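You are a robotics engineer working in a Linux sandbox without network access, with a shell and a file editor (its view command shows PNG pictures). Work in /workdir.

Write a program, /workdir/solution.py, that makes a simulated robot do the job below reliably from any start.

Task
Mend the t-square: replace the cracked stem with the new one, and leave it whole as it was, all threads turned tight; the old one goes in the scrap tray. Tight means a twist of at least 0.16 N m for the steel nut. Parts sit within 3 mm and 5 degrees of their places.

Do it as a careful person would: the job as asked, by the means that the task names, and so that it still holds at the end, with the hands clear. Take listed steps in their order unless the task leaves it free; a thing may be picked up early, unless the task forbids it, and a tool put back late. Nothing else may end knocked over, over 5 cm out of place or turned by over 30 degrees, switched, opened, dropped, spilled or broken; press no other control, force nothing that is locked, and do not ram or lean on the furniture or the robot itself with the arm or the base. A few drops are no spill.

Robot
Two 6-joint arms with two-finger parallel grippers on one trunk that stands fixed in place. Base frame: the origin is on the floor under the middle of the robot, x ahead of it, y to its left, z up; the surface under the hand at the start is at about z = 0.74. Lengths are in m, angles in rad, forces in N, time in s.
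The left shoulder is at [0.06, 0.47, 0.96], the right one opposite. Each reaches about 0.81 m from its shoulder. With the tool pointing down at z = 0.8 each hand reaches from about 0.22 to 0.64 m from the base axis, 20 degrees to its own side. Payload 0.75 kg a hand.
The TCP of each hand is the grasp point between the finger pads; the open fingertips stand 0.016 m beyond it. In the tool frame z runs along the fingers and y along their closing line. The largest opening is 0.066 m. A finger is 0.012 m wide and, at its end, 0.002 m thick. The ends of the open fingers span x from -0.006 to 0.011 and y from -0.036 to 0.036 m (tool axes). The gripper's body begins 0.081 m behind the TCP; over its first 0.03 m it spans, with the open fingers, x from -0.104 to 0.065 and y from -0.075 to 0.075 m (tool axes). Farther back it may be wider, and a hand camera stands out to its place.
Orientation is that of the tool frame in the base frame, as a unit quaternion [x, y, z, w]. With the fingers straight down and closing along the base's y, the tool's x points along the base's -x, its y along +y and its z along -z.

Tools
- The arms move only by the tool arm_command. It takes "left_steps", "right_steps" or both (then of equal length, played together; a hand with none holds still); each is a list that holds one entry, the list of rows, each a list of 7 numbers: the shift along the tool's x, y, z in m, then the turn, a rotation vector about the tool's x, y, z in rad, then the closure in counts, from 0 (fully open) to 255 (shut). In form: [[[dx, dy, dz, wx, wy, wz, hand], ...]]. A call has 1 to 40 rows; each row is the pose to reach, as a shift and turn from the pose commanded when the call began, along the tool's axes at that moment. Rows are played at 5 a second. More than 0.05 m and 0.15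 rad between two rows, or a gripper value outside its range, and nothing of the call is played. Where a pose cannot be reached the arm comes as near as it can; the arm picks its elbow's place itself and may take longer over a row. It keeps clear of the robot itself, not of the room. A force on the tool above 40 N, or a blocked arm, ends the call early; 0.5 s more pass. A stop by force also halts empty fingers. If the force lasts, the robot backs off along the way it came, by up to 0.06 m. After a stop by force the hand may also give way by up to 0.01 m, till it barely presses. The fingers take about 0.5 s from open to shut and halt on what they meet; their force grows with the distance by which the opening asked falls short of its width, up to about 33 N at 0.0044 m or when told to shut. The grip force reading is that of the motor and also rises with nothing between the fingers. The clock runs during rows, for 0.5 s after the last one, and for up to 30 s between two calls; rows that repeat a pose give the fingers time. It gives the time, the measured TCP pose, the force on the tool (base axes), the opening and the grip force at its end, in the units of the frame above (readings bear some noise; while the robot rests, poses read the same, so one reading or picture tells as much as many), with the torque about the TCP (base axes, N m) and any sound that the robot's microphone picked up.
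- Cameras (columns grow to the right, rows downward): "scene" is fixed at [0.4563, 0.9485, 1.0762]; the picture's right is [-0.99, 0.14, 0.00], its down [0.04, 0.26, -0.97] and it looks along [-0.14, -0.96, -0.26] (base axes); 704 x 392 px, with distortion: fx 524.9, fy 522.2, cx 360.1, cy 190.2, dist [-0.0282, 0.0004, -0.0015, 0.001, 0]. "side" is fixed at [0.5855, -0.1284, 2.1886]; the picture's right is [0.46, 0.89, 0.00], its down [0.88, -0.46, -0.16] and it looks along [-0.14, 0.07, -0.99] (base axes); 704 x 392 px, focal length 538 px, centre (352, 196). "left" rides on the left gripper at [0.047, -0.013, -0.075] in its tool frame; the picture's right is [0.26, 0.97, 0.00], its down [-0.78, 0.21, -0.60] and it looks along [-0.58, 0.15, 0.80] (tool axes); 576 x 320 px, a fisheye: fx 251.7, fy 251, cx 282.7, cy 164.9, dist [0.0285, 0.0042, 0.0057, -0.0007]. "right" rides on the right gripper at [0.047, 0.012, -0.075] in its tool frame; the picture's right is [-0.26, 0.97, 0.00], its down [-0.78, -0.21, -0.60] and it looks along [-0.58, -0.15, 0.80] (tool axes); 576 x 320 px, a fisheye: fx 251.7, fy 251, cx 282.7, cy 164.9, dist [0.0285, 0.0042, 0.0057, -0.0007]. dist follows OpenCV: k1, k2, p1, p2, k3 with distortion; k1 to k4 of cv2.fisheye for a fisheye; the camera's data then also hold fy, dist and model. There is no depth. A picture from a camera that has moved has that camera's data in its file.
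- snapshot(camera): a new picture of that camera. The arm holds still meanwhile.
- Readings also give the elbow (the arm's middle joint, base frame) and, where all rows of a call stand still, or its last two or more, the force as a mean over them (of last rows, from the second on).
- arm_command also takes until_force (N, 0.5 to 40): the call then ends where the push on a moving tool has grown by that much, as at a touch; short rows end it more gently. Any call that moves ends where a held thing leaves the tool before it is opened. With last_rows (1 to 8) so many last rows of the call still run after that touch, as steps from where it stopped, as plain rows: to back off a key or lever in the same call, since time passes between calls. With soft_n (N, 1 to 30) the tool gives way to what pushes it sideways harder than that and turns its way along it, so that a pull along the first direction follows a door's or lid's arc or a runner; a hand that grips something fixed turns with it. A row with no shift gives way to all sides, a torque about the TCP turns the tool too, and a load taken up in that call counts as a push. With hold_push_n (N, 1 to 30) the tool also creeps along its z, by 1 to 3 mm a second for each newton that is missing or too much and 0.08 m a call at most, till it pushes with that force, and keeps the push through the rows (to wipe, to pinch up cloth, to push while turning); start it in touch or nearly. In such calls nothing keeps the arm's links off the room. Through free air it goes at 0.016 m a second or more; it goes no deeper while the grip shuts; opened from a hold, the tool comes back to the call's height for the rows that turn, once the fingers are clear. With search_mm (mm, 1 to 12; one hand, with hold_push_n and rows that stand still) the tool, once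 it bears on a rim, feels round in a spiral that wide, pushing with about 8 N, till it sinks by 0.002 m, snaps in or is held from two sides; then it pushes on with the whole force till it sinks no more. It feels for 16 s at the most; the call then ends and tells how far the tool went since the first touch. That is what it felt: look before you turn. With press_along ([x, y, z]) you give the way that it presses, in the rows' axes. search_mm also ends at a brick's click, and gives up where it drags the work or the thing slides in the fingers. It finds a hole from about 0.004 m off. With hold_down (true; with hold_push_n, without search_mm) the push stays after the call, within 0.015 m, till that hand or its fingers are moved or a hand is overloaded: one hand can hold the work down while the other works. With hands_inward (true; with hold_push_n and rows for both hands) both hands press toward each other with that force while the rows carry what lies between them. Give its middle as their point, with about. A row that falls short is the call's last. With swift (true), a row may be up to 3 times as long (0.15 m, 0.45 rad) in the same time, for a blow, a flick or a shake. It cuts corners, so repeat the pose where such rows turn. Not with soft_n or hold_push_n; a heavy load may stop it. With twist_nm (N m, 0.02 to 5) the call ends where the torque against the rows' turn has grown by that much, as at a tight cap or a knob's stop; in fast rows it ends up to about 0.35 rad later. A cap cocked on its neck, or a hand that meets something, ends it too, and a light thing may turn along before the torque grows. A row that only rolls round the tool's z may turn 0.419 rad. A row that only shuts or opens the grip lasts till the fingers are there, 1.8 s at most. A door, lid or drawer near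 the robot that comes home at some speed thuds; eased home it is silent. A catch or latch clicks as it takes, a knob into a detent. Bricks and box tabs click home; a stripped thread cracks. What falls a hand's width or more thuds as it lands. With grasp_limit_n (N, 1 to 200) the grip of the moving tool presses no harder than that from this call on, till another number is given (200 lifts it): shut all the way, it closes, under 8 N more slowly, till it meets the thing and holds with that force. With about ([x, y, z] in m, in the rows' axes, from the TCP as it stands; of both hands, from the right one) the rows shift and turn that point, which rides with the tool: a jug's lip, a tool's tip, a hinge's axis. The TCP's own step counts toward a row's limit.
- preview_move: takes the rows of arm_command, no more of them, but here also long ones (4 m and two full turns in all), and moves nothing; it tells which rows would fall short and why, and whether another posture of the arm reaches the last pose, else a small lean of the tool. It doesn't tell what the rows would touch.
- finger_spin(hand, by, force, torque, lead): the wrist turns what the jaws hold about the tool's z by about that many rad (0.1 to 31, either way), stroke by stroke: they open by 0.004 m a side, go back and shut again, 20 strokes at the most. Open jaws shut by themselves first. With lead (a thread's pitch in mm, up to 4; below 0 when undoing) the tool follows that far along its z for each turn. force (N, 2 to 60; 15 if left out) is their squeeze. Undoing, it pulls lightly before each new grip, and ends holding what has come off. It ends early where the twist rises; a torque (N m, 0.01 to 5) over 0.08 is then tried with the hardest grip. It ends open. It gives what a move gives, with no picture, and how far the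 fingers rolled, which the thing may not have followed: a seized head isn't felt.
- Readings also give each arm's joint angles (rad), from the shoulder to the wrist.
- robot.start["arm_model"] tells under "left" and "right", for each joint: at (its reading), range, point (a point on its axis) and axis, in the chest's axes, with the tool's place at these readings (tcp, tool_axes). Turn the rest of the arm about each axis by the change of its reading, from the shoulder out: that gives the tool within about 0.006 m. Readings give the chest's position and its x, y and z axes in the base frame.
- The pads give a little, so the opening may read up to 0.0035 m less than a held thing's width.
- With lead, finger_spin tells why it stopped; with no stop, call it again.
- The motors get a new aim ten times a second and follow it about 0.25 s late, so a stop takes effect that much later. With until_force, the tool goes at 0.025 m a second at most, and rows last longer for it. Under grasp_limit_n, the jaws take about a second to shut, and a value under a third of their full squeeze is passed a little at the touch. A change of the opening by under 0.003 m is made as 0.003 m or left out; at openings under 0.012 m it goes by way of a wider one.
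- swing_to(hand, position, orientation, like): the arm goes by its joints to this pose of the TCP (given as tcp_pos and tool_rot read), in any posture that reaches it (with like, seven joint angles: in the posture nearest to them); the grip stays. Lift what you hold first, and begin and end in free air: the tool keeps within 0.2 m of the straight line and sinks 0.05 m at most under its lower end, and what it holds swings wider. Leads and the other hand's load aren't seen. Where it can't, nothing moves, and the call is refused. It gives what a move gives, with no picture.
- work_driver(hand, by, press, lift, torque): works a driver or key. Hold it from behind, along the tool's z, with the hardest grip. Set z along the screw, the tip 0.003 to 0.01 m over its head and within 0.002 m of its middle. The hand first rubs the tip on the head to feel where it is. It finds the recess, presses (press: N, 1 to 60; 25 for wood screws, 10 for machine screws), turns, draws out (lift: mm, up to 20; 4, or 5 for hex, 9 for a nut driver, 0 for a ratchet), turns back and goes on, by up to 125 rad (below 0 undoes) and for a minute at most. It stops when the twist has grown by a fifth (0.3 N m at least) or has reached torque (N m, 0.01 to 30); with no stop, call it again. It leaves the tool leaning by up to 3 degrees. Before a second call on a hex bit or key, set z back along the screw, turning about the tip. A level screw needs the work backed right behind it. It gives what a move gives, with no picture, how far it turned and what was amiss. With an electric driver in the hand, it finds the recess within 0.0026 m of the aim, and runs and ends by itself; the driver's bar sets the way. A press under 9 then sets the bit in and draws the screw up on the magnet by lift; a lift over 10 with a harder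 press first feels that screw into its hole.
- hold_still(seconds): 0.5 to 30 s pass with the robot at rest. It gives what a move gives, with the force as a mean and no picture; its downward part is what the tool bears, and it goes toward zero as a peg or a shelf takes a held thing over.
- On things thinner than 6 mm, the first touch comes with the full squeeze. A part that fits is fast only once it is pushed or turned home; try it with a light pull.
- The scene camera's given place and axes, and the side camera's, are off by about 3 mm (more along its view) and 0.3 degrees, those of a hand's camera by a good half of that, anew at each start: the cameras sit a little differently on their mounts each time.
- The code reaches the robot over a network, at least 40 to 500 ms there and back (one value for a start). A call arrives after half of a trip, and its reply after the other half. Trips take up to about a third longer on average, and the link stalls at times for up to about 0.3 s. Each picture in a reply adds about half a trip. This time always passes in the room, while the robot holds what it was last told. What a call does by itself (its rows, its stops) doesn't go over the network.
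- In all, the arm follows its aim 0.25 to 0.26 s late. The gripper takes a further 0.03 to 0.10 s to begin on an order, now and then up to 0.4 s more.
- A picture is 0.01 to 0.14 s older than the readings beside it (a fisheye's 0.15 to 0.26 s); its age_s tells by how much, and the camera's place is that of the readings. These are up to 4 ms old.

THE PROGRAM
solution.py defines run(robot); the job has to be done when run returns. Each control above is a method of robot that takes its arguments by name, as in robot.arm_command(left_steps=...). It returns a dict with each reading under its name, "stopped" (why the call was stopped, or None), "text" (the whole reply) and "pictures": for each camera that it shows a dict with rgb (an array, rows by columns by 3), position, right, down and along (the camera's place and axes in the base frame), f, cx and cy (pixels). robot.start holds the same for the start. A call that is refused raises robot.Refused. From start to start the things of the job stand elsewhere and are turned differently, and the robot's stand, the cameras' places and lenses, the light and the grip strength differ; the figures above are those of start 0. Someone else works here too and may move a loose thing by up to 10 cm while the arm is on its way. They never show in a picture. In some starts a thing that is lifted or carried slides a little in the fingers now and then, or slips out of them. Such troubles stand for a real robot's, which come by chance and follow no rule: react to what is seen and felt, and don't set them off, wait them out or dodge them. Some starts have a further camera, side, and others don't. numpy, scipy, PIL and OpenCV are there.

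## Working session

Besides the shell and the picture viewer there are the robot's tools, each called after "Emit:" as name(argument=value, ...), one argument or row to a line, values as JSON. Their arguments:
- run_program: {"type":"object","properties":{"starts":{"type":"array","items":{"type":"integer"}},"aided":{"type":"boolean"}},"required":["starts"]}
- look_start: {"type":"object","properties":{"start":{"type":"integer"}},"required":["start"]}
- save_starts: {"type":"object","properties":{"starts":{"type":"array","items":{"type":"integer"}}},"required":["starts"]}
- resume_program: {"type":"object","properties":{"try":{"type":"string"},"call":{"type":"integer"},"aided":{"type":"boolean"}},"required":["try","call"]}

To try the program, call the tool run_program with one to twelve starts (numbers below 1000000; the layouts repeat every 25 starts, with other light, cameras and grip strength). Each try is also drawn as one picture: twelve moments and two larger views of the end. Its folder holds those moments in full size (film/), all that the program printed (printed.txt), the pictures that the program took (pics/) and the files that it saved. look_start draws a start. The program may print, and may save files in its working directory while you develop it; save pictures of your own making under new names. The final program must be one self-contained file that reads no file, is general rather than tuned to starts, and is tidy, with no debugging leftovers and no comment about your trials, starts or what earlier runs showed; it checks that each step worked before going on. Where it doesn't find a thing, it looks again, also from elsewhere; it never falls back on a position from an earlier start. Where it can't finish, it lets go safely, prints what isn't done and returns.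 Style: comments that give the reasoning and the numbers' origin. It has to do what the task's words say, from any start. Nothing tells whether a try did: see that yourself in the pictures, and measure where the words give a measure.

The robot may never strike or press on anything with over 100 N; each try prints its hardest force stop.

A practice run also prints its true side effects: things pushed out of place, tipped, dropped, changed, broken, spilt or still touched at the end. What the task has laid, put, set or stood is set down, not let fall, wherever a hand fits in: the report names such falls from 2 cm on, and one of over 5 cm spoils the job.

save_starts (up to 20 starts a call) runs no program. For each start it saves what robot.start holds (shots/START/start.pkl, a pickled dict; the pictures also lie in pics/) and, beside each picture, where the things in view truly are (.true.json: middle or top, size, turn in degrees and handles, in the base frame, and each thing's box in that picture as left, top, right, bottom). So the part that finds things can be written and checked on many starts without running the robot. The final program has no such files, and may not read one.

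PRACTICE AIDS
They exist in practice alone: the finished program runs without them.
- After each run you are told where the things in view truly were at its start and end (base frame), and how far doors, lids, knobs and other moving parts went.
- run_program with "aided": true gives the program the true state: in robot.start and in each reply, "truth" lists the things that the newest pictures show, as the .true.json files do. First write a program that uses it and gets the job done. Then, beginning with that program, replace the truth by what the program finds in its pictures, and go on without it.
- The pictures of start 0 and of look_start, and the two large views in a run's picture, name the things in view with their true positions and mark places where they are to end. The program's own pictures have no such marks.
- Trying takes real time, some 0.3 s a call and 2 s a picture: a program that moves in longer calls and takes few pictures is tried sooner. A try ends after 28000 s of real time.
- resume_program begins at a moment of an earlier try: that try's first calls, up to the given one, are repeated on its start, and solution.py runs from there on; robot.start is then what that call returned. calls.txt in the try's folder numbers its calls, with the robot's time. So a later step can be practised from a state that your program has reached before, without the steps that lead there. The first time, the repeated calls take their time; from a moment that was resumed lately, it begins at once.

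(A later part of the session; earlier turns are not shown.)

```bash
cd /workdir && cat parts/40* parts/50*
```

```text
# ---------------------------------------------------------------- the arms

class Setback(Exception):
    """A step did not go as it should; the text says how. It is looked at anew and tried again."""


MOVING = [0, 1, 3, 4, 5, 6]  # the third of the seven joints read is fixed
BIG, WRIST = slice(0, 3), slice(3, 6)
MIDDLING = np.array([0.0, 0.5, 1.4, 0.0, 1.25, 0.0])  # a posture at half reach, hand down
OPENING = 0.066
STROKE = 5.8  # the last joint has a range of 6.1 rad


def downward(yaw):
    """Fingers straight down, the side away from the camera (the tool's -x) facing `yaw`."""
    return turn(UP * yaw) @ np.diag([-1.0, 1.0, -1.0])


def heading(T):
    return np.arctan2(-T[1, 0], -T[0, 0])


def raised(T, height):
    return pose(UP * height) @ T


class Chain:
    """The arm's kinematics, from the axes that the robot gives at the start."""

    def __init__(self, model, chest):
        self.zero = np.array(model["at"])[MOVING]
        self.low, self.high = np.array(model["range"])[MOVING].T
        self.points = np.array(model["point"])[MOVING] + chest
        self.axes = unit(np.array(model["axis"])[MOVING])
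        self.tool = pose(np.array(model["tcp"]) + chest,
                         Rotation.from_matrix(np.array(model["tool_axes"]).T).as_matrix())
        self.shoulder = self.points[1]
        self.roll_sense = float(np.sign(self.axes[5] @ self.tool[:3, 2]))

    def forward(self, q, jacobian=False):
        T, lines = np.eye(4), []
        for point, axis, R in zip(self.points, self.axes, turn(self.axes * (q - self.zero)[:, None])):
            lines.append((apply(T, point), T[:3, :3] @ axis))
            T = T @ pose(point - R @ point, R)
        T = T @ self.tool
        if not jacobian:
            return T
        points, axes = np.array(lines).transpose(1, 0, 2)
        return T, np.c_[np.cross(axes, T[:3, 3] - points), axes].T

    def solve(self, target, q):
        """Joint angles for a pose, near q; None if the arm does not get there."""
        q = np.array(q, float)
        for _ in range(40):
            T, J = self.forward(q, True)
            miss = gap(T, target)
            if np.abs(miss).max() < 1e-6:
                return q
            step = np.linalg.solve(J.T @ J + 1e-7 * np.eye(6), J.T @ miss)
            q += step * min(1, 0.4 / np.abs(step).max())
            q[2] = max(q[2], self.low[2] + 0.02)  # the elbow stays up
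        return None

    def allows(self, q, margin=0.04):
        return q is not None and (q > self.low + margin).all() and (q < self.high - margin).all()


def gap(a, b):
    """Shift and turn, in base axes, from pose a to pose b."""
    return np.r_[b[:3, 3] - a[:3, 3], turn_of(b[:3, :3] @ a[:3, :3].T)]


def shifted(T, step):
    step = np.r_[step, np.zeros(6)][:6]
    return pose(T[:3, 3] + step[:3], turn(step[3:]) @ T[:3, :3])


class Arm:
    """One arm, commanded in true poses of its TCP.

    Three things stand between a command and the fingertips. The joints hang below their command
    by a `sag`. Friction lets the big ones trail it by a further `play`, against the way they go;
    the light wrist joints only scatter by about 3 mrad. Both are learnt from every free move and
    added to the commands. And each joint reads off by an `offset` of up to some degrees, which is
    kept up to date from the hand camera's pictures.
    """

    SCATTER = 3e-3

    def __init__(self, robot, side):
        self.robot, self.side = robot, side
        self.chain = Chain(robot.start["arm_model"][side], np.array(robot.start["chest position"]))
        self.offset = np.zeros(6)
        # For each joint a small Kalman filter over sag and play, begun with typical values in mrad.
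        self.lag = np.c_[np.zeros(6), [2.5, 11, 6, 0, 0, 0]] * 1e-3
        self.lag_covariance = np.array([np.diag([10, play]) ** 2 for play in (1.5, 4, 3, 0, 0, 0)]) * 1e-6
        self.closure = 0.0
        self.take(robot.start)
        self.command = self.q.copy()
        self.mount = None  # the tool's pose in its camera's axes

    @property
    def sag(self):
        return self.lag[:, 0]

    def take(self, reply):
        """Notes a reply's readings. The TCP reads finer than the joints, so it refines them."""
        self.reply, side = reply, self.side
        q = np.array(reply[side + "_joint angles"])[MOVING]
        T, J = self.chain.forward(q, True)
        self.read = pose(reply[side + "_tcp_pos"], T[:3, :3])
        J = J[:3]
        self.q = q + J.T @ np.linalg.solve(J @ J.T + 0.02 * np.eye(3), self.read[:3, 3] - T[:3, 3])
        self.rest = self.read[:3, 3] - self.chain.forward(self.q)[:3, 3]
        self.opening = reply[side + "_gripper_width"]

    def bearing(self, T):
        out = T[:2, 3] - self.chain.shoulder[:2]
        return np.arctan2(out[1], out[0])

    def true_pose(self, q):
        """Where the TCP truly is at these readings, and the Jacobian there."""
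        T, J = self.chain.forward(q + self.offset, True)
        return shifted(T, self.rest), J

    @property
    def tool(self):
        return self.true_pose(self.q)[0]

    @property
    def aim(self):
        """The joints' angles without the wrist's scatter."""
        return np.r_[self.q[BIG], (self.command - self.sag)[WRIST]]

    def joints_at(self, T):
        """Joint angles for a true pose, the wrist within half a turn; None if out of reach."""
        chain, q = self.chain, MIDDLING.copy()
        q[0] = chain.zero[0] + wrap(self.bearing(T) - self.bearing(chain.tool)) * chain.axes[0, 2]
        q[5] = yaw_of(inverse(chain.forward(q)) @ T) * chain.roll_sense
        q = chain.solve(shifted(T, -self.rest), q)
        if q is not None:
            q -= self.offset
            q[5] = wrap(q[5])
        return q if chain.allows(q) else None

    def reaches(self, T, spare=0.0):
        """Whether the TCP gets to T, and by `spare` farther out."""
        out = turn(UP * self.bearing(T))[:, 0]
        return all(self.joints_at(shifted(T, out * way)) is not None for way in {spare, 0.0})

    def line(self, q, goal, speed):
        """Joint angles, one for each row, along a straight line from q to the joints `goal`."""
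        a, b = self.chain.forward(q), self.chain.forward(goal)
        # The wrist cannot pass its stop, so the turn about the vertical follows the joints.
        axes = self.chain.axes
        spin = (goal[0] - q[0]) * np.sign(axes[0, 2]) + (goal[5] - q[5]) * np.sign(axes[5, 2])
        spin += wrap(yaw_of(b @ inverse(a)) - spin)
        rest = turn_of(turn(-UP * spin) @ b[:3, :3] @ a[:3, :3].T)
        count = int(np.ceil(max(np.linalg.norm(b[:3, 3] - a[:3, 3]) / (0.2 * speed),
                                (abs(spin) + np.linalg.norm(rest)) / 0.11, 1)))
        path = []
        for share in np.arange(1, count + 1) / count:
            T = pose(a[:3, 3] + share * (b[:3, 3] - a[:3, 3]),
                     turn(UP * spin * share) @ turn(rest * share) @ a[:3, :3])
            q = self.chain.solve(T, q)
            if not self.chain.allows(q, 0.0):
                raise Setback(f"the {self.side} arm cannot follow a way that it needs")
            path.append(q)
        return path

    def play_rows(self, rows, **options):
        """False if a stop that was asked for ended the rows; any other stop is a setback."""
        self.take(self.robot.arm_command(**{self.side + "_steps": [rows]}, **options))
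        self.closure, stopped = rows[-1][6], self.reply["stopped"]
        if not stopped and "out of reach" not in self.reply["text"]:
            return True
        # The robot has changed the command by itself; the sag has to be learnt anew.
        self.command = self.q + self.sag
        self.lag_covariance[:, 0, 0] += 0.01**2
        if not options:
            raise Setback(f"the {self.side} arm did not get there ({stopped or 'out of reach'})")
        return False

    def send(self, commands):
        """Plays joint commands as rows."""
        while commands:
            origin = inverse(self.chain.forward(self.command))
            steps = [step_of(origin @ self.chain.forward(c)) for c in commands[:40]]
            # Rows turn from the call's first pose, so a call ends before half a turn is reached.
            count = min([k for k, step in enumerate(steps) if np.linalg.norm(step[3:]) > 2.8] + [len(steps)])
            self.play_rows([[*map(float, step), self.closure] for step in steps[:count]])
            self.command, commands = commands[count - 1].copy(), commands[count:]

    def follow(self, path, free=True):
        """Moves the joints along a path, each pushed through its play; `free` if nothing is touched."""
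        commands, start, last, way = [self.command], self.aim, self.aim, np.zeros(6)
        for q in path:
            moving = np.abs(q - last) > 4e-4
            way, last = np.where(moving, np.sign(q - last), way), np.where(moving, q, last)
            # The whole play would overshoot half of the time; a little less only falls short.
            commands.append(np.where(moving, q + self.sag + 0.9 * way * self.lag[:, 1], commands[-1]))
        self.send(commands[1:] + commands[-1:])
        travel = np.abs(last - start)
        for joint, (lag, P) in enumerate(zip(self.lag, self.lag_covariance)):
            big = joint < 3
            # Both change with the posture: by about 1.5 and 0.2 % of the joints' travel.
            change = np.array([0.015, 0.002]) * travel[BIG].max() if big else np.array([0.004 * travel.max(), 0])
            P += np.diag(change**2 + [1e-3**2, 0])
            if free and (way[joint] or not big):
                H = np.array([1, way[joint]])
                gain = P @ H / (H @ P @ H + self.SCATTER**2)
                lag += gain * (self.command[joint] - self.q[joint] - H @ lag)
                lag[1] = np.clip(lag[1], 0, 0.025)
                P -= np.outer(gain, H @ P)

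    def go(self, *poses, speed=0.15, free=True):
        """Straight lines through true poses."""
        path, q = [], self.aim
        for T in poses:
            goal = self.joints_at(T)
            if goal is None:
                raise Setback(f"the {self.side} arm cannot reach {np.round(T[:3, 3], 3)}")
            path += self.line(q, goal, speed)
            q = goal
        self.follow(path, free)

    def rise(self, height, speed):
        """Straight up from where the hand is; this works with the wrist wound to its end, too."""
        goal = self.chain.solve(raised(self.chain.forward(self.aim), height), self.aim)
        if goal is None:
            raise Setback(f"the {self.side} arm cannot rise from where it is")
        self.follow(self.line(self.aim, goal, speed))

    def miss(self, T, point):
        """How far the aim is from putting a point of the tool where T has it, and the Jacobian."""
        aimed, J = self.true_pose(self.aim)
        J[:3] += np.cross(J[3:].T, aimed[:3, :3] @ point).T
        return gap(aimed @ pose(point), T @ pose(point)), J

    def settle(self, T, height=1.5 * MM, lean=0.8 * DEG, point=(0, 0, 0)):
        """Brings a point of the tool where T has it: to within `height`, and exactly across."""
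        for tries in range(8):
            miss, J = self.miss(T, point)
            ease = 1 + tries / 7
            # The big joints stick and jump by millimetres, so as few of them are moved as will do.
            for joints, axes in (([3, 4, 5], [0, 1, 5]), ([1, 3, 4, 5], [0, 1, 2, 5]), (range(6), range(6))):
                step = np.zeros(6)
                step[joints] = np.linalg.solve(J[np.ix_(axes, joints)], miss[axes])
                rest = miss - J @ step
                if abs(rest[2]) < ease * height and np.linalg.norm(rest[3:5]) < ease * lean:
                    break
            if not step[BIG].any() and np.abs(step).max() < ease * 2e-3:
                return
            count = int(np.abs(step).max() / 0.03) + 1
            self.follow([self.aim + step * (k + 1) / count for k in range(count)])

    def feel_down(self, T, point, depth, stir=0.0):
        """Lowers a point of the tool through where T has it, and `depth` farther.

        Only the shoulder lowers, so the point runs on a known arc however that joint sticks,
        and the wrist is set for the arc to pass through the place. With `stir`, the wrist then
        circles that wide around it.
        """
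        miss, J = self.miss(T, point)
        joints, axes = [1, 3, 4, 5], [0, 1, 2, 5]
        solve = np.zeros((6, 4))
        solve[joints] = np.linalg.inv(J[np.ix_(axes, joints)])
        start, contact = self.aim, self.aim + solve @ miss[axes]
        last = max(contact[1] - depth / J[2, 1], start[1] + 1e-3)
        path = []
        for k, shoulder in enumerate(np.linspace(start[1], last, 24 if stir else 8)):
            radius, phase = stir * min(1, (k + 1) / 14), k * np.pi / 3.5
            path.append(contact + solve @ [radius * np.cos(phase), radius * np.sin(phase), 0,
                                           radius / 0.1 * np.sin(0.4 * phase)])
            path[-1][1] = shoulder
        path.append(np.r_[contact[0], last, contact[2:]])
        self.follow(path, free=False)

    def roll(self, angle, rate=0.4, **options):
        """Turns the last joint alone: by `angle` about the tool's z, `rate` rad a row."""
        count = max(1, int(np.ceil(abs(angle) / rate)))
        rows = [[0, 0, 0, 0, 0, float(angle * k / count), self.closure] for k in range(1, count + 1)]
        if not self.play_rows(rows, **options):
            return False
        self.command[5] += angle * self.chain.roll_sense
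        self.lag_covariance[WRIST, 0, 0] += (0.004 * wrap(angle)) ** 2
        return True

    def wind(self, to):
        """Rolls the tool to an angle, counted about its z from the middle of the wrist's range."""
        if abs(to - self.rolled) > 0.05:
            self.roll(to - self.rolled)

    @property
    def upright(self):
        return self.tool[2, 2] < -np.cos(4 * DEG)

    @property
    def rolled(self):
        return self.q[5] * self.chain.roll_sense

    def jaws(self, opening):
        """Opens or shuts the fingers to a width, the arm standing still.

        The big joints are first commanded to where they are, or the hand would press on what it
        takes, spring back from what it lets go, and creep while the wrist turns.
        """
        easy = np.r_[(self.q + self.sag)[BIG], self.command[WRIST]]
        step = [*map(float, step_of(inverse(self.chain.forward(self.command)) @ self.chain.forward(easy)))]
        closure = float(np.clip(255 * (1 - opening / OPENING), 0, 255))
        self.play_rows([step + [self.closure]] + [step + [closure]] * 2)
        self.command = easy


# ---------------------------------------------------------------- what is where

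MAT = 0.74


class Thing:
    """Something that stands on the mat; its x, y and yaw are part of the map."""

    def __init__(self, name, shape, index):
        self.name, self.shape, self.span = name, shape, slice(index, index + 3)
        self.known = False


class Map:
    """A Kalman filter over both arms' joint offsets and the things' places.

    A picture shows only how a thing lies to the camera. But things lie level at known heights,
    which gives the hand's true lean and height, and the arm's travel between pictures sorts
    out the rest.
    """

    def __init__(self, arms):
        self.arms = arms
        self.spans = {arm: slice(6 * k, 6 * k + 6) for k, arm in enumerate(arms)}
        self.state = np.zeros(6 * len(arms))
        self.covariance = np.zeros((len(self.state),) * 2)
        self.last = {arm: arm.read for arm in arms}
        for arm in arms:
            self.doubt(arm, 5 * MM, 3.5 * DEG, MIDDLING)  # "some millimetres and mostly 2 to 6 degrees"

    def add(self, name, shape):
        thing = Thing(name, shape, len(self.state))
        self.state = np.r_[self.state, 0, 0, 0]
        self.covariance = np.pad(self.covariance, (0, 3))
        return thing

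    def pose(self, thing):
        x, y, yaw = self.state[thing.span]
        return flat_pose(x, y, MAT, yaw)

    def move(self, thing, T):
        self.state[thing.span] = T[0, 3], T[1, 3], yaw_of(T)

    def loosen(self, thing, shift, angle):
        self.covariance[thing.span, thing.span] += np.diag([shift, shift, angle]) ** 2

    def doubt(self, arm, shift, angle, q):
        """Lets the arm's offsets be off by as much more as moves its tool that far in posture q."""
        J = arm.true_pose(q)[1]
        back = np.linalg.solve(J.T @ J + 1e-3 * np.eye(6), J.T)
        self.covariance[self.spans[arm], self.spans[arm]] += back @ spread(shift, angle) @ back.T

    def drift(self, arm):
        """Sag and backlash change with posture: by about 2 % of the way, and with the wrist's turn."""
        moved = gap(self.last[arm], arm.read)
        way, turned = np.linalg.norm(moved[:3]), np.linalg.norm(moved[3:])
        self.last[arm] = arm.read
        self.doubt(arm, min(0.25 * MM + 0.02 * way + 0.6 * MM * turned, 4 * MM),
                   min(0.1 * DEG + 3 * DEG * way + 0.2 * DEG * turned, 1.0 * DEG), arm.q)

    def expect(self, arm, thing):
        """The thing's pose in camera axes, how the state moves it, and its covariance."""
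        (tool, J), T = arm.true_pose(arm.q), self.pose(thing)
        camera = arm.mount @ inverse(tool)
        H = np.zeros((6, len(self.state)))
        H[:, self.spans[arm]] = -carry_over(camera @ pose(tool[:3, 3])) @ J
        H[:, thing.span] = carry_over(camera @ pose(T[:3, 3]))[:, [0, 1, 5]]
        return camera @ T, H, H @ self.covariance @ H.T

    def sighted(self, arm, thing, T):
        """Sets a thing's place anew, known to 8 mm and 3 degrees along the camera's line of sight."""
        self.move(thing, T)
        self.covariance[thing.span, :] = self.covariance[:, thing.span] = 0
        self.loosen(thing, 0.3, 1.0)
        seen, H, _ = self.expect(arm, thing)
        own = inverse(seen @ pose(thing.shape.points.mean(0)))
        x, y, z = own[:3, 3]
        H = np.array([[1, 0, -x / z, 0, 0, 0], [0, 1, -y / z, 0, 0, 0], [0, 0, 0, 0, 0, 1]]) @ carry_over(own) @ H
        shared = H @ self.covariance
        self.covariance -= shared.T @ np.linalg.solve(shared @ H.T + np.diag([8 * MM, 8 * MM, 3 * DEG]) ** 2, shared)

    def correct(self, arm, thing, found):
        expected, H, prior = self.expect(arm, thing)
        step = step_of(found.T @ inverse(expected))
        if step @ np.linalg.solve(prior, step) > 8**2:  # it has moved, or a picture has misled the map
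            self.loosen(thing, 15 * MM, 2 * DEG)
            self.doubt(arm, 3 * MM, 1.5 * DEG, arm.q)
            _, H, prior = self.expect(arm, thing)
            note("SURPRISE", thing.name)  # DEV
        gain = self.covariance @ H.T @ np.linalg.inv(prior)
        self.state = self.state + gain @ step
        self.covariance = self.covariance - gain @ (prior - found.covariance) @ gain.T
        self.covariance = (self.covariance + self.covariance.T) / 2
        for each in self.arms:
            each.offset = self.state[self.spans[each]].copy()
```

```bash
cd /workdir && cat parts/60*
```

```text
# ---------------------------------------------------------------- the parts, and looking at them

class Part:
    """A part of the t-square. `place` is its pose on its holder: a Thing, an Arm or the mat (None)."""

    def __init__(self, name, shape, width, holder, place, home=None):
        self.name, self.shape, self.width = name, shape, width
        self.holder, self.place = holder, place
        self.home = place if home is None else home  # its pose on the jig in the whole t-square
        self.sure = True  # its place is so well known that it helps to find its holder
        self.on_studs = home is None
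        self.lost = False
        self.flat = True  # it is known to lie level
        self.undone = 0.0  # of a nut: how far it has been turned up its thread

    @property
    def known(self):
        return not self.lost and (not isinstance(self.holder, Thing) or self.holder.known)


def leeway(shift, angle, about=(0, 0, 0)):
    """Covariance of a pose in its own axes, from mm and degrees about one of its points."""
    A = carry_over(pose(about))
    return A @ spread(np.array(shift) * MM, np.array(angle) * DEG) @ A.T


class Bench:
    """What is known of the work, and the hand cameras that keep it up to date."""

    # Shares of the expected edges that show. A third or so lines up with something by chance,
    # and the wider the search, the more; shade and glare hide up to half of them.
    GONE, FOUND, SURE = 0.33, 0.5, 0.62

    CELL = 3 * MM  # of the chart, which covers all that the left hand reaches
    CHART = np.stack(np.meshgrid(np.arange(0.2, 0.7, CELL), np.arange(-0.2, 0.65, CELL), [MAT], indexing="ij"), -1)[:, :, 0]

    def __init__(self, robot):
        self.robot = robot
        self.bare = np.zeros(self.CHART.shape[:2], bool)
        self.left, self.right = Arm(robot, "left"), Arm(robot, "right")
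        self.map = Map([self.left, self.right])
        self.jig = self.map.add("setting jig", JIG)
        self.tray = self.map.add("scrap tray", TRAY)
        self.board = self.map.add("spare stem board", BOARD)
        self.things = [self.jig, self.tray, self.board]
        self.old = Part("cracked stem", STEM, STEM_WIDTH, self.jig, pose(UP * STEM_SEAT))
        self.new = Part("new stem", STEM, STEM_WIDTH, self.board, pose(UP * BOARD_SEAT), self.old.home)
        self.strip = Part("clamp strip", STRIP, STRIP_WIDTH, self.jig, pose(UP * STRIP_SEAT))
        self.nuts = [Part(name, NUT, NUT_WIDTH, self.jig, pose((0, y, NUT_SEAT)))
                     for name, y in (("first nut", -STUD_Y), ("second nut", STUD_Y))]
        self.parts = [self.old, self.new, self.strip] + self.nuts

    def where(self, item):
        if item is None:
            return pose()
        if isinstance(item, Arm):
            return item.tool
        if isinstance(item, Part):
            return self.where(item.holder) @ item.place
        return self.map.pose(item)

    def hand_to(self, part, holder):
        """The part stays where it is, but moves with another holder from now on."""
        part.place = inverse(self.where(holder)) @ self.where(part)
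        part.holder, part.sure, part.on_studs = holder, False, False

    def lose(self, part):
        self.hand_to(part, None)
        part.lost, part.flat = True, False
        return Setback(f"the {part.name} is not where it was")

    def regain(self, item):
        """Notes that something has been found again; a part may turn out to be on its studs still."""
        if item in self.things:
            item.known = True
            return
        item.lost = False
        seen = inverse(self.where(self.jig)) @ self.where(item)
        askew = abs(yaw_of(seen)) > 4 * DEG and item not in self.nuts
        if np.linalg.norm((seen - item.home)[:2, 3]) < 4 * MM and seen[2, 3] < STUD_TOP and not askew:
            item.holder, item.on_studs, item.flat = self.jig, True, True
            item.place = pose(np.r_[item.home[:2, 3], max(seen[2, 3], item.home[2, 3])])

    def held_by(self, arm):
        return [part for part in self.parts if part.holder is arm]

    def height_at(self, points, without=()):
        """How high over the mat things stand at these places, and whether tray or board is there."""
        eye = np.r_[points[:, :2].mean(0), MAT + 100]
        rays = unit(np.c_[points[:, :2], np.full(len(points), MAT)] - eye)
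        height, taken = np.zeros(len(points)), np.zeros(len(points), bool)
        for item in self.things + self.parts:
            if item.known and item not in [*without, *self.held_by(self.left), *self.held_by(self.right)]:
                depth = item.shape.hit(pose(-eye) @ self.where(item), rays)[0]
                height = np.maximum(height, 100 + depth * rays[:, 2])
                taken |= np.isfinite(depth) & (item in (self.tray, self.board))
        return height, taken

    # ---- pictures

    def snap(self, arm):
        view = View(self.robot.snapshot(camera=arm.side)["pictures"][arm.side])
        self.map.drift(arm)
        if arm.mount is None:
            # The camera sits some mm off its given place; the fingers' outline shows how.
            arm.mount = inverse(view.pose) @ arm.read
            found = fit(lambda T: finger_edges(view, T, arm.opening), arm.mount, spread(2 * MM, 0.12 * DEG))
            note("mount", found.support, inverse(found.T)[:3, 3] * 1e3)  # DEV
            if found.support > self.FOUND:
                arm.mount = found.T
        view.arm, view.hidden = arm, finger_mask(view, arm.mount, arm.opening)
        return view

    @staticmethod
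    def camera(view):
        """From base axes to those of a picture's camera."""
        return view.arm.mount @ inverse(view.arm.tool)

    def scenery(self, view, without):
        """Shapes and poses, in camera axes, of all else that lies about."""
        return [(item.shape, self.camera(view) @ self.where(item))
                for item in self.things + self.parts if item not in without and item.known]

    def match(self, view, shape, T, covariance, without):
        """Fits a shape among the others; pose and covariance are in camera axes."""
        others = self.scenery(view, without)
        how = fit if shape in (NUT, STRIP) else fit_long
        return how(lambda T: visible_edges(view, shape, T, others, view.hidden), T, covariance)

    def loaded(self, thing):
        """A thing's shape together with the parts on it, and those parts."""
        riders = [part for part in self.parts if part.holder is thing and part.sure]
        return Group([(thing.shape, pose())] + [(part.shape, part.place) for part in riders]), riders

    def measure(self, view, thing):
        shape, riders = self.loaded(thing)
        T, _, covariance = self.map.expect(view.arm, thing)
        return self.match(view, shape, T, covariance, [thing] + riders)

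    def look(self, view, thing):
        """Corrects the map by a picture of a thing. False if it has gone; a poor view tells nothing."""
        found = near = self.measure(view, thing)
        if near.expected >= 50 and near.support <= self.FOUND:
            covariance = self.map.covariance.copy()
            self.map.loosen(thing, 8 * MM, 2 * DEG)
            self.map.doubt(view.arm, 2 * MM, 1 * DEG, view.arm.q)
            found = self.measure(view, thing)
            if found.support <= self.SURE:
                found, self.map.covariance = near, covariance
        b = inverse(self.where(thing)) @ view.arm.tool  # DEV
        if found.support > self.FOUND and found.count >= 25:
            self.map.correct(view.arm, thing, found)
        a = inverse(self.where(thing)) @ view.arm.tool  # DEV
        note("look", thing.name, "%.2f e%.2f %d/%d" % (found.support, found.endwise, found.count, found.expected), "WIDE" * (found is not near), gap(b, a)[:3] * 1e3, gap(b, a)[3:] / DEG, "off", view.arm.offset / DEG); keep(view, thing.name, found)  # DEV
        return found.expected < 50 or found.support > self.GONE

    def see(self, view, part, covariance, widen=(3,)):
        """Corrects a part's place by a picture; `covariance` is its leeway in its own axes.

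        True if the part shows, False if it is not there, None if the view is too dark to tell.
        """
        T = self.camera(view) @ self.where(part)
        covariance = carry_over(T) @ covariance @ carry_over(T).T
        found = self.match(view, part.shape, T, covariance, [part])
        for scale in widen:
            if found.support < 0.7:
                # A wider search has more chances to fit by luck, so it has to be clearly better.
                wider = self.match(view, part.shape, T, scale**2 * covariance, [part])
                if wider.share > max(found.share + 0.1, self.FOUND):
                    found = wider
        d = step_of(inverse(T) @ found.T); note("see", part.name, "%.2f %.2f %.2f e%.2f %d" % (found.support, found.share, found.missing, found.endwise, found.count), d[:3] * 1e3, d[3:] / DEG); keep(view, part.name, found)  # DEV
        if found.support > self.FOUND:
            part.place = part.place @ inverse(T) @ found.T
            return True
        return False if found.missing > self.GONE else None

    def chart(self, view):
        """Notes where a picture shows the bare mat: there is table, and nothing stands on it."""
        pixels = view.project(apply(self.camera(view), self.CHART))
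        clear = view.inside(pixels) & (view.sample(view.hidden, pixels) == 0)
        self.bare |= clear & (colours_at(view, pixels, clear)[..., 0] > 0.6)

    def candidates(self, view, item):
        """Likely poses of a thing or part anywhere in the picture, but for what the hand hides."""
        pixels = np.stack(np.meshgrid(np.arange(view.width), np.arange(view.height)), -1).reshape(-1, 2)
        view.blocked = view.hidden.copy()
        for part in self.held_by(view.arm):
            depth = part.shape.hit(view.arm.mount @ part.place, view.rays(pixels))[0]
            view.blocked += np.isfinite(depth).reshape(view.hidden.shape)
        shape = self.loaded(item)[0] if item in self.things else item.shape
        by_colour = shape not in (NUT, STRIP)
        # Whatever is sought has its top between 5 and 55 mm over the mat.
        return likely_poses(view, self.camera(view), shape, MAT + 0.02, by_colour, 4 if by_colour else 12)

    def spot_thing(self, view, thing, final):
        """Searches a whole picture for a thing and puts it on the map, for good if `final`."""
        best = (0, None, None)
        for T in self.candidates(view, thing):
            self.map.sighted(view.arm, thing, T)
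            found = self.measure(view, thing)
            note("spot", thing.name, T[:2, 3], "%.0f" % (yaw_of(T) / DEG), "%.2f %.2f %d %d" % (found.support, found.endwise, found.count, found.evidence))  # DEV
            if found.count >= 60 and found.support > self.FOUND and not (final and min(found.support, found.endwise + 0.15) < self.SURE):
                best = max(best, (found.evidence, found, T), key=lambda entry: entry[0])
        score, found, T = best
        if score:
            self.map.sighted(view.arm, thing, T)
            if final:
                self.map.correct(view.arm, thing, found)
            keep(view, thing.name, found)  # DEV
        return score > 0

    def spot_part(self, view, part):
        """Searches a whole picture for a part that may lie anywhere, and not quite level."""
        best, camera, top = (0, None), self.camera(view), part.shape.points[:, 2].max()
        if part.shape is not STEM:
            # The strip's round ends look just like a nut, so edges that are accounted for are left out.
            edges = visible_edges(view, Group(self.scenery(view, [part])), pose())
            for pixel, along in zip(edges.pixels, edges.along):
                cv2.polylines(view.hidden, [np.rint([pixel - 3 * along, pixel + 3 * along]).astype(np.int32)], False, 1, 2)
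        eye, middle = inverse(camera)[:3, 3], part.shape.points.mean(0)
        twins = [other for other in self.parts if other.shape is part.shape and other.known]
        for T in self.candidates(view, part):
            # The picture gives its line of sight; the part lies where that first meets a support.
            sight = apply(T, middle * [1, 1, 0]) - eye
            for height in np.arange(0.05, -0.001, -0.002):
                place = eye + sight * (MAT + height + top - eye[2]) / sight[2]
                T = pose(place - UP * top, T[:3, :3]) @ pose(-middle * [1, 1, 0])
                if self.support(part, T) > height - MM:
                    break
            if any(np.linalg.norm(apply(self.where(twin), middle) - apply(T, middle)) < 0.015 for twin in twins):
                continue
            A = carry_over(camera @ T)
            found = self.match(view, part.shape, camera @ T, A @ leeway((4, 4, 4), (4, 4, 3), middle) @ A.T, [part])
            T = inverse(camera) @ found.T
            note("spot", part.name, T[:3, 3], "%.0f" % (yaw_of(T) / DEG), "%.2f e%.2f %d" % (found.support, found.endwise, found.count), height, self.support(part, T))  # DEV
            if (found.share > self.SURE and found.count >= min(len(part.shape.points) / 4, 100)
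                    and T[2, 3] > MAT + self.support(part, T) - 6 * MM
                    and (part.shape is STEM or self.colourless(view, part.shape, found.T))):
                best = max(best, (found.evidence, T), key=lambda entry: entry[0])
                keep(view, part.name, found)  # DEV
        score, T = best
        if score:
            # The strip looks the same from both ends; it will have turned the lesser way.
            flipped = part is self.strip and T[:3, 0] @ part.place[:3, 0] < 0
            part.place = T @ flat_pose(0, 0, 0, np.pi * flipped)
        return score > 0

    @staticmethod
    def colourless(view, shape, T):
        """Whether a shape's top looks like steel: grey in the light, a little warmer in the shade."""
        rim = shape.points[(shape.owner == 0) & (shape.points[:, 2] == shape.prisms[0].high)]
        top = view.sample(view.log, view.project(apply(T, rim * [0.65, 0.75, 1]))[None])[0]
        return np.linalg.norm(np.median(hues(top), 0) - [0.08, 0.12]) < 0.19

    def support(self, part, T):
        """The height of what a part at T would lie on: the highest under a fifth of its rim."""
        return np.percentile(self.height_at(apply(T, part.shape.points[::3]), [part])[0], 80)
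```

```bash
cd /workdir && cat parts/70*
```

```text
# ---------------------------------------------------------------- finding, taking and setting down

def pinch(point, facing, lean, depth):
    """The tool with its pads at a point and its tips `depth` beyond, leaning back from `facing`."""
    axes = turn(UP * facing) @ turn((0, -lean, 0)) @ downward(0)
    return pose(point, axes) @ pose((-3 * MM, 0, depth - TIP))  # the tip's middle is 3 mm off the TCP


class Hands(Bench):
    """The moves that every step is made of."""

    CLEAR = 0.09  # with the TCP this high over the mat, the fingertips pass over everything
    ROOM = 0.015  # the jaws open this much wider than a part
    SPARE = 0.008  # reach kept in hand for what a closer look may change

    def travel(self, arm, T):
        """To a pose by way of the clear height."""
        now, level = arm.tool, max(MAT + self.CLEAR, T[2, 3])
        if np.linalg.norm(now[:2, 3] - T[:2, 3]) < 0.008 and abs(wrap(heading(now) - heading(T))) < 0.2:
            return arm.go(T, speed=0.06)
        ways = [raised(now, min(level, MAT + self.CLEAR) - now[2, 3])] if now[2, 3] < MAT + self.CLEAR - 0.005 else []
        arm.go(*ways, raised(T, level - T[2, 3]), T)

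    def check(self, arm, *things):
        """Takes a picture and makes sure by it that things are where they were."""
        view = self.snap(arm)
        for thing in things:
            if thing is self.tray:  # its thin walls look alike, so it is never taken as well known
                self.map.loosen(thing, 5 * MM, 1.5 * DEG)
            if not self.look(view, thing):
                thing.known = False
                raise Setback(f"the {thing.name} is not where it was")
        return view

    # ---- searching

    def look_out(self, points, height):
        """Takes the nearer hand to where its camera sees some points of the mat; None if it cannot."""
        point = np.mean(points, 0)
        arm, other = (self.left, self.right) if point[1] > -0.1 else (self.right, self.left)
        out = unit(np.r_[point - arm.chain.shoulder[:2], 0])
        # A held stem would swing far, so with one the hand keeps its heading.
        carrying = any(part.shape is STEM for part in self.held_by(arm))
        R = arm.tool[:3, :3] if carrying else downward(np.arctan2(out[1], out[0]) / 2)
        # The camera is 75 mm over the TCP and 47 mm behind it. Its view begins straight below it
        # and is free of the fingers around 20 degrees ahead of that.
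        behind = unit(R[:, 0] * [1, 1, 0])
        behind *= max(np.tan(20 * DEG) * (height + 0.075) - 0.047, ((points - point) @ behind[:2]).max())
        for back in np.arange(0, 0.2, 0.02):
            T = pose(np.r_[point, MAT + height] + behind - back * out, R)
            T[0, 3] = max(T[0, 3], 0.24)  # clear of the trunk
            if arm.reaches(T, 0.015):
                if np.linalg.norm((T - other.tool)[:2, 3]) < 0.25 and not self.held_by(other):
                    self.stand_by(other)
                self.travel(arm, T)
                return self.snap(arm)
        return None

    def stand_by(self, arm):
        """Takes a hand out of the other's way, to its own side."""
        self.travel(arm, pose((0.34, np.sign(arm.chain.shoulder[1]) * 0.3, MAT + 0.2), downward(0)))

    def find(self, item, near=None):
        """Searches for a lost thing or part: around a point first, then all over the table."""
        thing = item in self.things
        outline = lambda: apply(self.where(item), item.shape.points)[:, :2]
        near = outline().mean(0) if near is None else np.array(near)
        # A nut has to be some 25 pixels wide to be told from other things.
        height = 0.24 if thing or item.shape is STEM else 0.11
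        around = [near + 0.09 * np.array([np.cos(a), np.sin(a)]) for a in np.arange(6) * np.pi / 3]
        table = [np.array([x, y]) for x in np.arange(0.34, 0.7, 1.1 * height) for y in np.arange(-0.45, 0.46, 0.15)]
        for point in [near] + around + sorted(table, key=lambda p: np.linalg.norm(p - near)):
            # What one picture shows has to show again in a second, aimed straight at it.
            for final in (False, True):
                view = self.look_out(outline(), 0.85 * height) if final else self.look_out(point[None], height)
                if view is None:
                    break
                if not thing and self.jig.known:
                    self.jig.known = self.look(view, self.jig)
                if not (self.spot_thing(view, item, final) if thing else self.spot_part(view, item)):
                    break
            else:
                return self.regain(item)
        raise Setback(f"the {item.name} is nowhere to be seen")

    # ---- taking

    @staticmethod
    def holds(arm, part):
        # The pads give, so the opening reads up to 3.5 mm less than the width.
        return -3.5 * MM < arm.opening - part.width < 1.5 * MM

    def see_lying(self, view, part):
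        """Where a part lies. On the bare mat, less is known of the camera's own height and lean."""
        shift, angle = (3, 2) if not part.flat else ((2, 2, 0.5), (0.3, 0.3, 2)) if part.holder else ((2, 2, 1.2), (0.5, 0.5, 2))
        if self.see(view, part, leeway(shift, angle, part.shape.points.mean(0))) is False:
            raise self.lose(part)

    def see_held(self, view, part):
        """Where a held part is in the fingers: it can slide and swivel between the pads."""
        A = carry_over(inverse(part.place) @ pose(UP * 0.012))
        free = spread(np.array([1.5, 0.5, 1.5]) * MM, np.array([1, 3, 0.7]) * DEG)
        if not self.holds(view.arm, part) or self.see(view, part, A @ free @ A.T, (3, 8)) is False:
            raise Setback(f"the {part.name} has slipped in the fingers")

    def gripping(self, part, grip):
        """The tool's pose for a grip (in the part's axes), kept off what lies beside the part."""
        T = self.where(part) @ grip
        tips = apply(T, [(x * MM, side * (part.width / 2 + y * MM), TIP + 0.7 * MM)
                         for x in (-2.6, 3, 8.4) for y in (3, 7, 11) for side in (1, -1)])
        return raised(T, max(0, (MAT + self.height_at(tips, [part])[0] - tips[:, 2]).max() + 0.3 * MM))

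    def choose(self, arm, part, grips):
        """The first of some grips that the arm reaches and that leaves the fingers room."""
        for grip in grips:
            T = self.gripping(part, grip)
            if (T[2, 3] - (self.where(part) @ grip)[2, 3] < 4.5 * MM
                    and all(arm.reaches(raised(T, up), self.SPARE / 2) for up in (0, 0.05))):
                return grip
        return None

    def shut_on(self, arm, part):
        arm.jaws(0)
        if not self.holds(arm, part):
            if arm.opening < part.width / 2 and not isinstance(part.holder, Arm):
                raise self.lose(part)
            raise Setback(f"the fingers did not get hold of the {part.name}")

    def take_over(self, arm, part, grip):
        """Notes that the part is in the hand. The pads have drawn it to their middle and in line."""
        self.hand_to(part, arm)
        part.place = nudge(step_of(part.place @ grip) * [1, 0, 1, 1, 1, 0]) @ inverse(grip)

    def take(self, arm, part, grips):
        """Picks a part up by one of some grips, and lifts it straight till it is above the studs."""
        if part.holder is not arm:
            grip = self.choose(arm, part, grips)
            if grip is None:
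                self.lose(part)  # it may only have been seen wrongly
                raise Setback(f"the {arm.side} hand cannot get at the {part.name}")
            self.travel(arm, raised(self.gripping(part, grip), 0.035))
            arm.jaws(part.width + self.ROOM)
            for _ in range(2):  # once from above, once with the fingers around it
                self.see_lying(self.check(arm, part.holder or self.jig), part)
                part.sure = False
                if arm.tool[2, 3] > self.gripping(part, grip)[2, 3] + 0.01:
                    arm.go(self.gripping(part, grip), speed=0.04)
            arm.settle(self.gripping(part, grip))
            rep(arm, "at " + part.name, self.where(part))  # DEV
            self.shut_on(arm, part)
            self.take_over(arm, part, grip)
        self.lift(arm, part)

    def lift(self, arm, part):
        rise = MAT + STUD_TOP + 0.012 - self.where(part)[2, 3]
        if rise > 0.003:
            arm.rise(rise, speed=0.04)
        self.see_held(self.check(arm, self.jig) if arm is self.left else self.snap(arm), part)

    # ---- setting down

    def level(self, part, position):
        """A level pose at a position, turned as the part is now."""
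        return flat_pose(*position, yaw_of(self.where(part)))

    def free_place(self, arm, part):
        """The nearest pose at which the held part can lie flat, with room for the fingers around it."""
        height, taken = (a.reshape(self.bare.shape) for a in self.height_at(self.CHART.reshape(-1, 3)))
        unknown = ~self.bare & (height < MM)
        distance = lambda to: self.CELL * cv2.distanceTransform((~to).astype(np.uint8), cv2.DIST_L2, 3)
        home, spots = self.where(self.jig) @ part.home, []
        # On the jig's plate a part stays in view of the studs, which is worth a longer way.
        for base, extra in ((PLATE_TOP, 0), (0, 0.06)):
            free = ((distance(taken | (np.abs(height - base) > MM)) > 0.006) & (distance(height > base + MM) > 0.022)
                    & ((distance(unknown) > 0.012) | (base > 0)))
            cells = np.argwhere(free[::2, ::2]) * 2
            for quarter in (0, 1, -1) if part is self.strip else (0,):
                yaw = yaw_of(self.where(part)) + quarter * np.pi / 2
                rim = np.rint(apply(flat_pose(0, 0, 0, yaw), part.shape.points[::3])[:, :2] / self.CELL).astype(int)
                rows, columns = np.clip(cells[:, None] + rim, 0, np.array(free.shape) - 1).T
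                for place in self.CHART[tuple(cells[free[rows, columns].all(0)].T)]:
                    spots.append((np.linalg.norm((place - home[:3, 3])[:2]) + extra + 0.01 * abs(quarter), place + UP * base, yaw))
        too_far = np.inf
        for _, place, yaw in sorted(spots, key=lambda entry: entry[0]):
            T, out = flat_pose(*place, yaw), np.linalg.norm((place - arm.chain.shoulder)[:2])
            if out < too_far:
                if all(arm.reaches(raised(T, up) @ inverse(part.place), 2 * self.SPARE) for up in (0, 0.06)):
                    return T
                too_far = max(out, 0.55)
        raise Setback(f"there is no free place for the {part.name}")

    def set_aside(self, arm, part):
        T = self.free_place(arm, part)
        holder = self.jig if T[2, 3] > MAT + MM else None
        spot = inverse(self.where(holder)) @ T
        at = lambda gap: raised(self.where(holder) @ spot, gap) @ inverse(part.place)
        arm.go(at(self.where(part)[2, 3] - T[2, 3]))
        if holder is None:
            self.check(arm, self.tray, self.jig)
        arm.go(at(0.012), speed=0.1)
        self.see_held(self.check(arm, self.jig), part)
        for push in (1.0, 1.5, 2.0, 2.5):
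            arm.go(at(-push * MM), speed=0.02, free=push == 1.0)
            if self.where(part)[2, 3] < T[2, 3] + 1.0 * MM:
                break
        rep(arm, "set down", T)  # DEV
        self.release(arm, part, holder, spot[2, 3])
        arm.rise(0.035, speed=0.08)
        self.see_lying(self.check(arm, self.jig), part)
        part.sure = True

    def release(self, arm, part, holder, height):
        """Opens the jaws over a support, at `height` in its holder's axes."""
        arm.jaws(part.width + 0.012)
        self.hand_to(part, holder)
        part.place, part.flat = flat_pose(*part.place[:2, 3], height, yaw_of(part.place)), True

    def put_on(self, arm, part, seat):
        """Threads the held part's holes over the studs, lowers it to a height and lets go.

        A nut is first given half a turn, so that its thread holds it.
        """
        def at(height):
            T = self.where(self.jig) @ pose(np.r_[part.home[:2, 3], height])
            return (self.level(part, T[:3, 3]) if part in self.nuts else T) @ inverse(part.place)

        def sunk():
            self.see_held(self.check(arm, self.jig), part)
            S = inverse(self.where(self.jig) @ pose(np.r_[part.home[:2, 3], STUD_TOP])) @ self.where(part); note("   over studs", S[:3, 3] * 1e3, turn_of(S[:3, :3]) / DEG, arm.reply["left_force"])  # DEV
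            return MAT + STUD_TOP - self.where(part)[2, 3]

        arm.go(at(STUD_TOP + 0.012))
        for tries in range(8):
            sunk()
            arm.go(at(STUD_TOP + 4.5 * MM), speed=0.03)
            arm.settle(at(STUD_TOP + 4.5 * MM), height=2.2 * MM, point=part.place[:3, 3])
            sunk()
            arm.feel_down(at(STUD_TOP), part.place[:3, 3], 4 * MM)
            depth = sunk()
            if depth < 2 * MM:
                arm.feel_down(at(STUD_TOP - depth), part.place[:3, 3], 3.5 * MM, stir=(1.6 + 0.2 * tries) * MM)
                depth = sunk()
            if 0.8 * MM < depth < 2 * MM:
                arm.feel_down(at(STUD_TOP - depth), part.place[:3, 3], 3 * MM)
                depth = sunk()
            if depth > 2 * MM:
                break
            arm.rise(0.01, speed=0.04)
        else:
            raise Setback(f"the {part.name} did not go over the studs")
        for _ in range(6):
            height = self.where(part)[2, 3] - MAT
            if height < seat + 1.0 * MM:
                break
            arm.go(at(max(seat - 1.0 * MM, height - 8 * MM)), speed=0.025, free=False)
            rep(arm, "lowering", self.where(self.jig))  # DEV
        sunk()
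        if part in self.nuts and arm.upright:
            arm.wind(min(arm.rolled + np.pi, STROKE / 2))
        self.release(arm, part, self.jig, seat)
        part.place, part.on_studs = pose(np.r_[part.home[:2, 3], seat]), True

    def recover(self):
        """After a setback: makes sure what the hands still hold, and lifts them clear."""
        for arm in (self.left, self.right):
            for part in self.held_by(arm):
                arm.jaws(0)
                if not self.holds(arm, part):
                    self.lose(part)
            if not self.held_by(arm) and arm.closure == 255:
                arm.jaws(max(arm.opening + 0.012, 0.03))
            rise = MAT + self.CLEAR - arm.tool[2, 3]
            if rise > 0.003:
                arm.rise(rise, speed=0.05)
```

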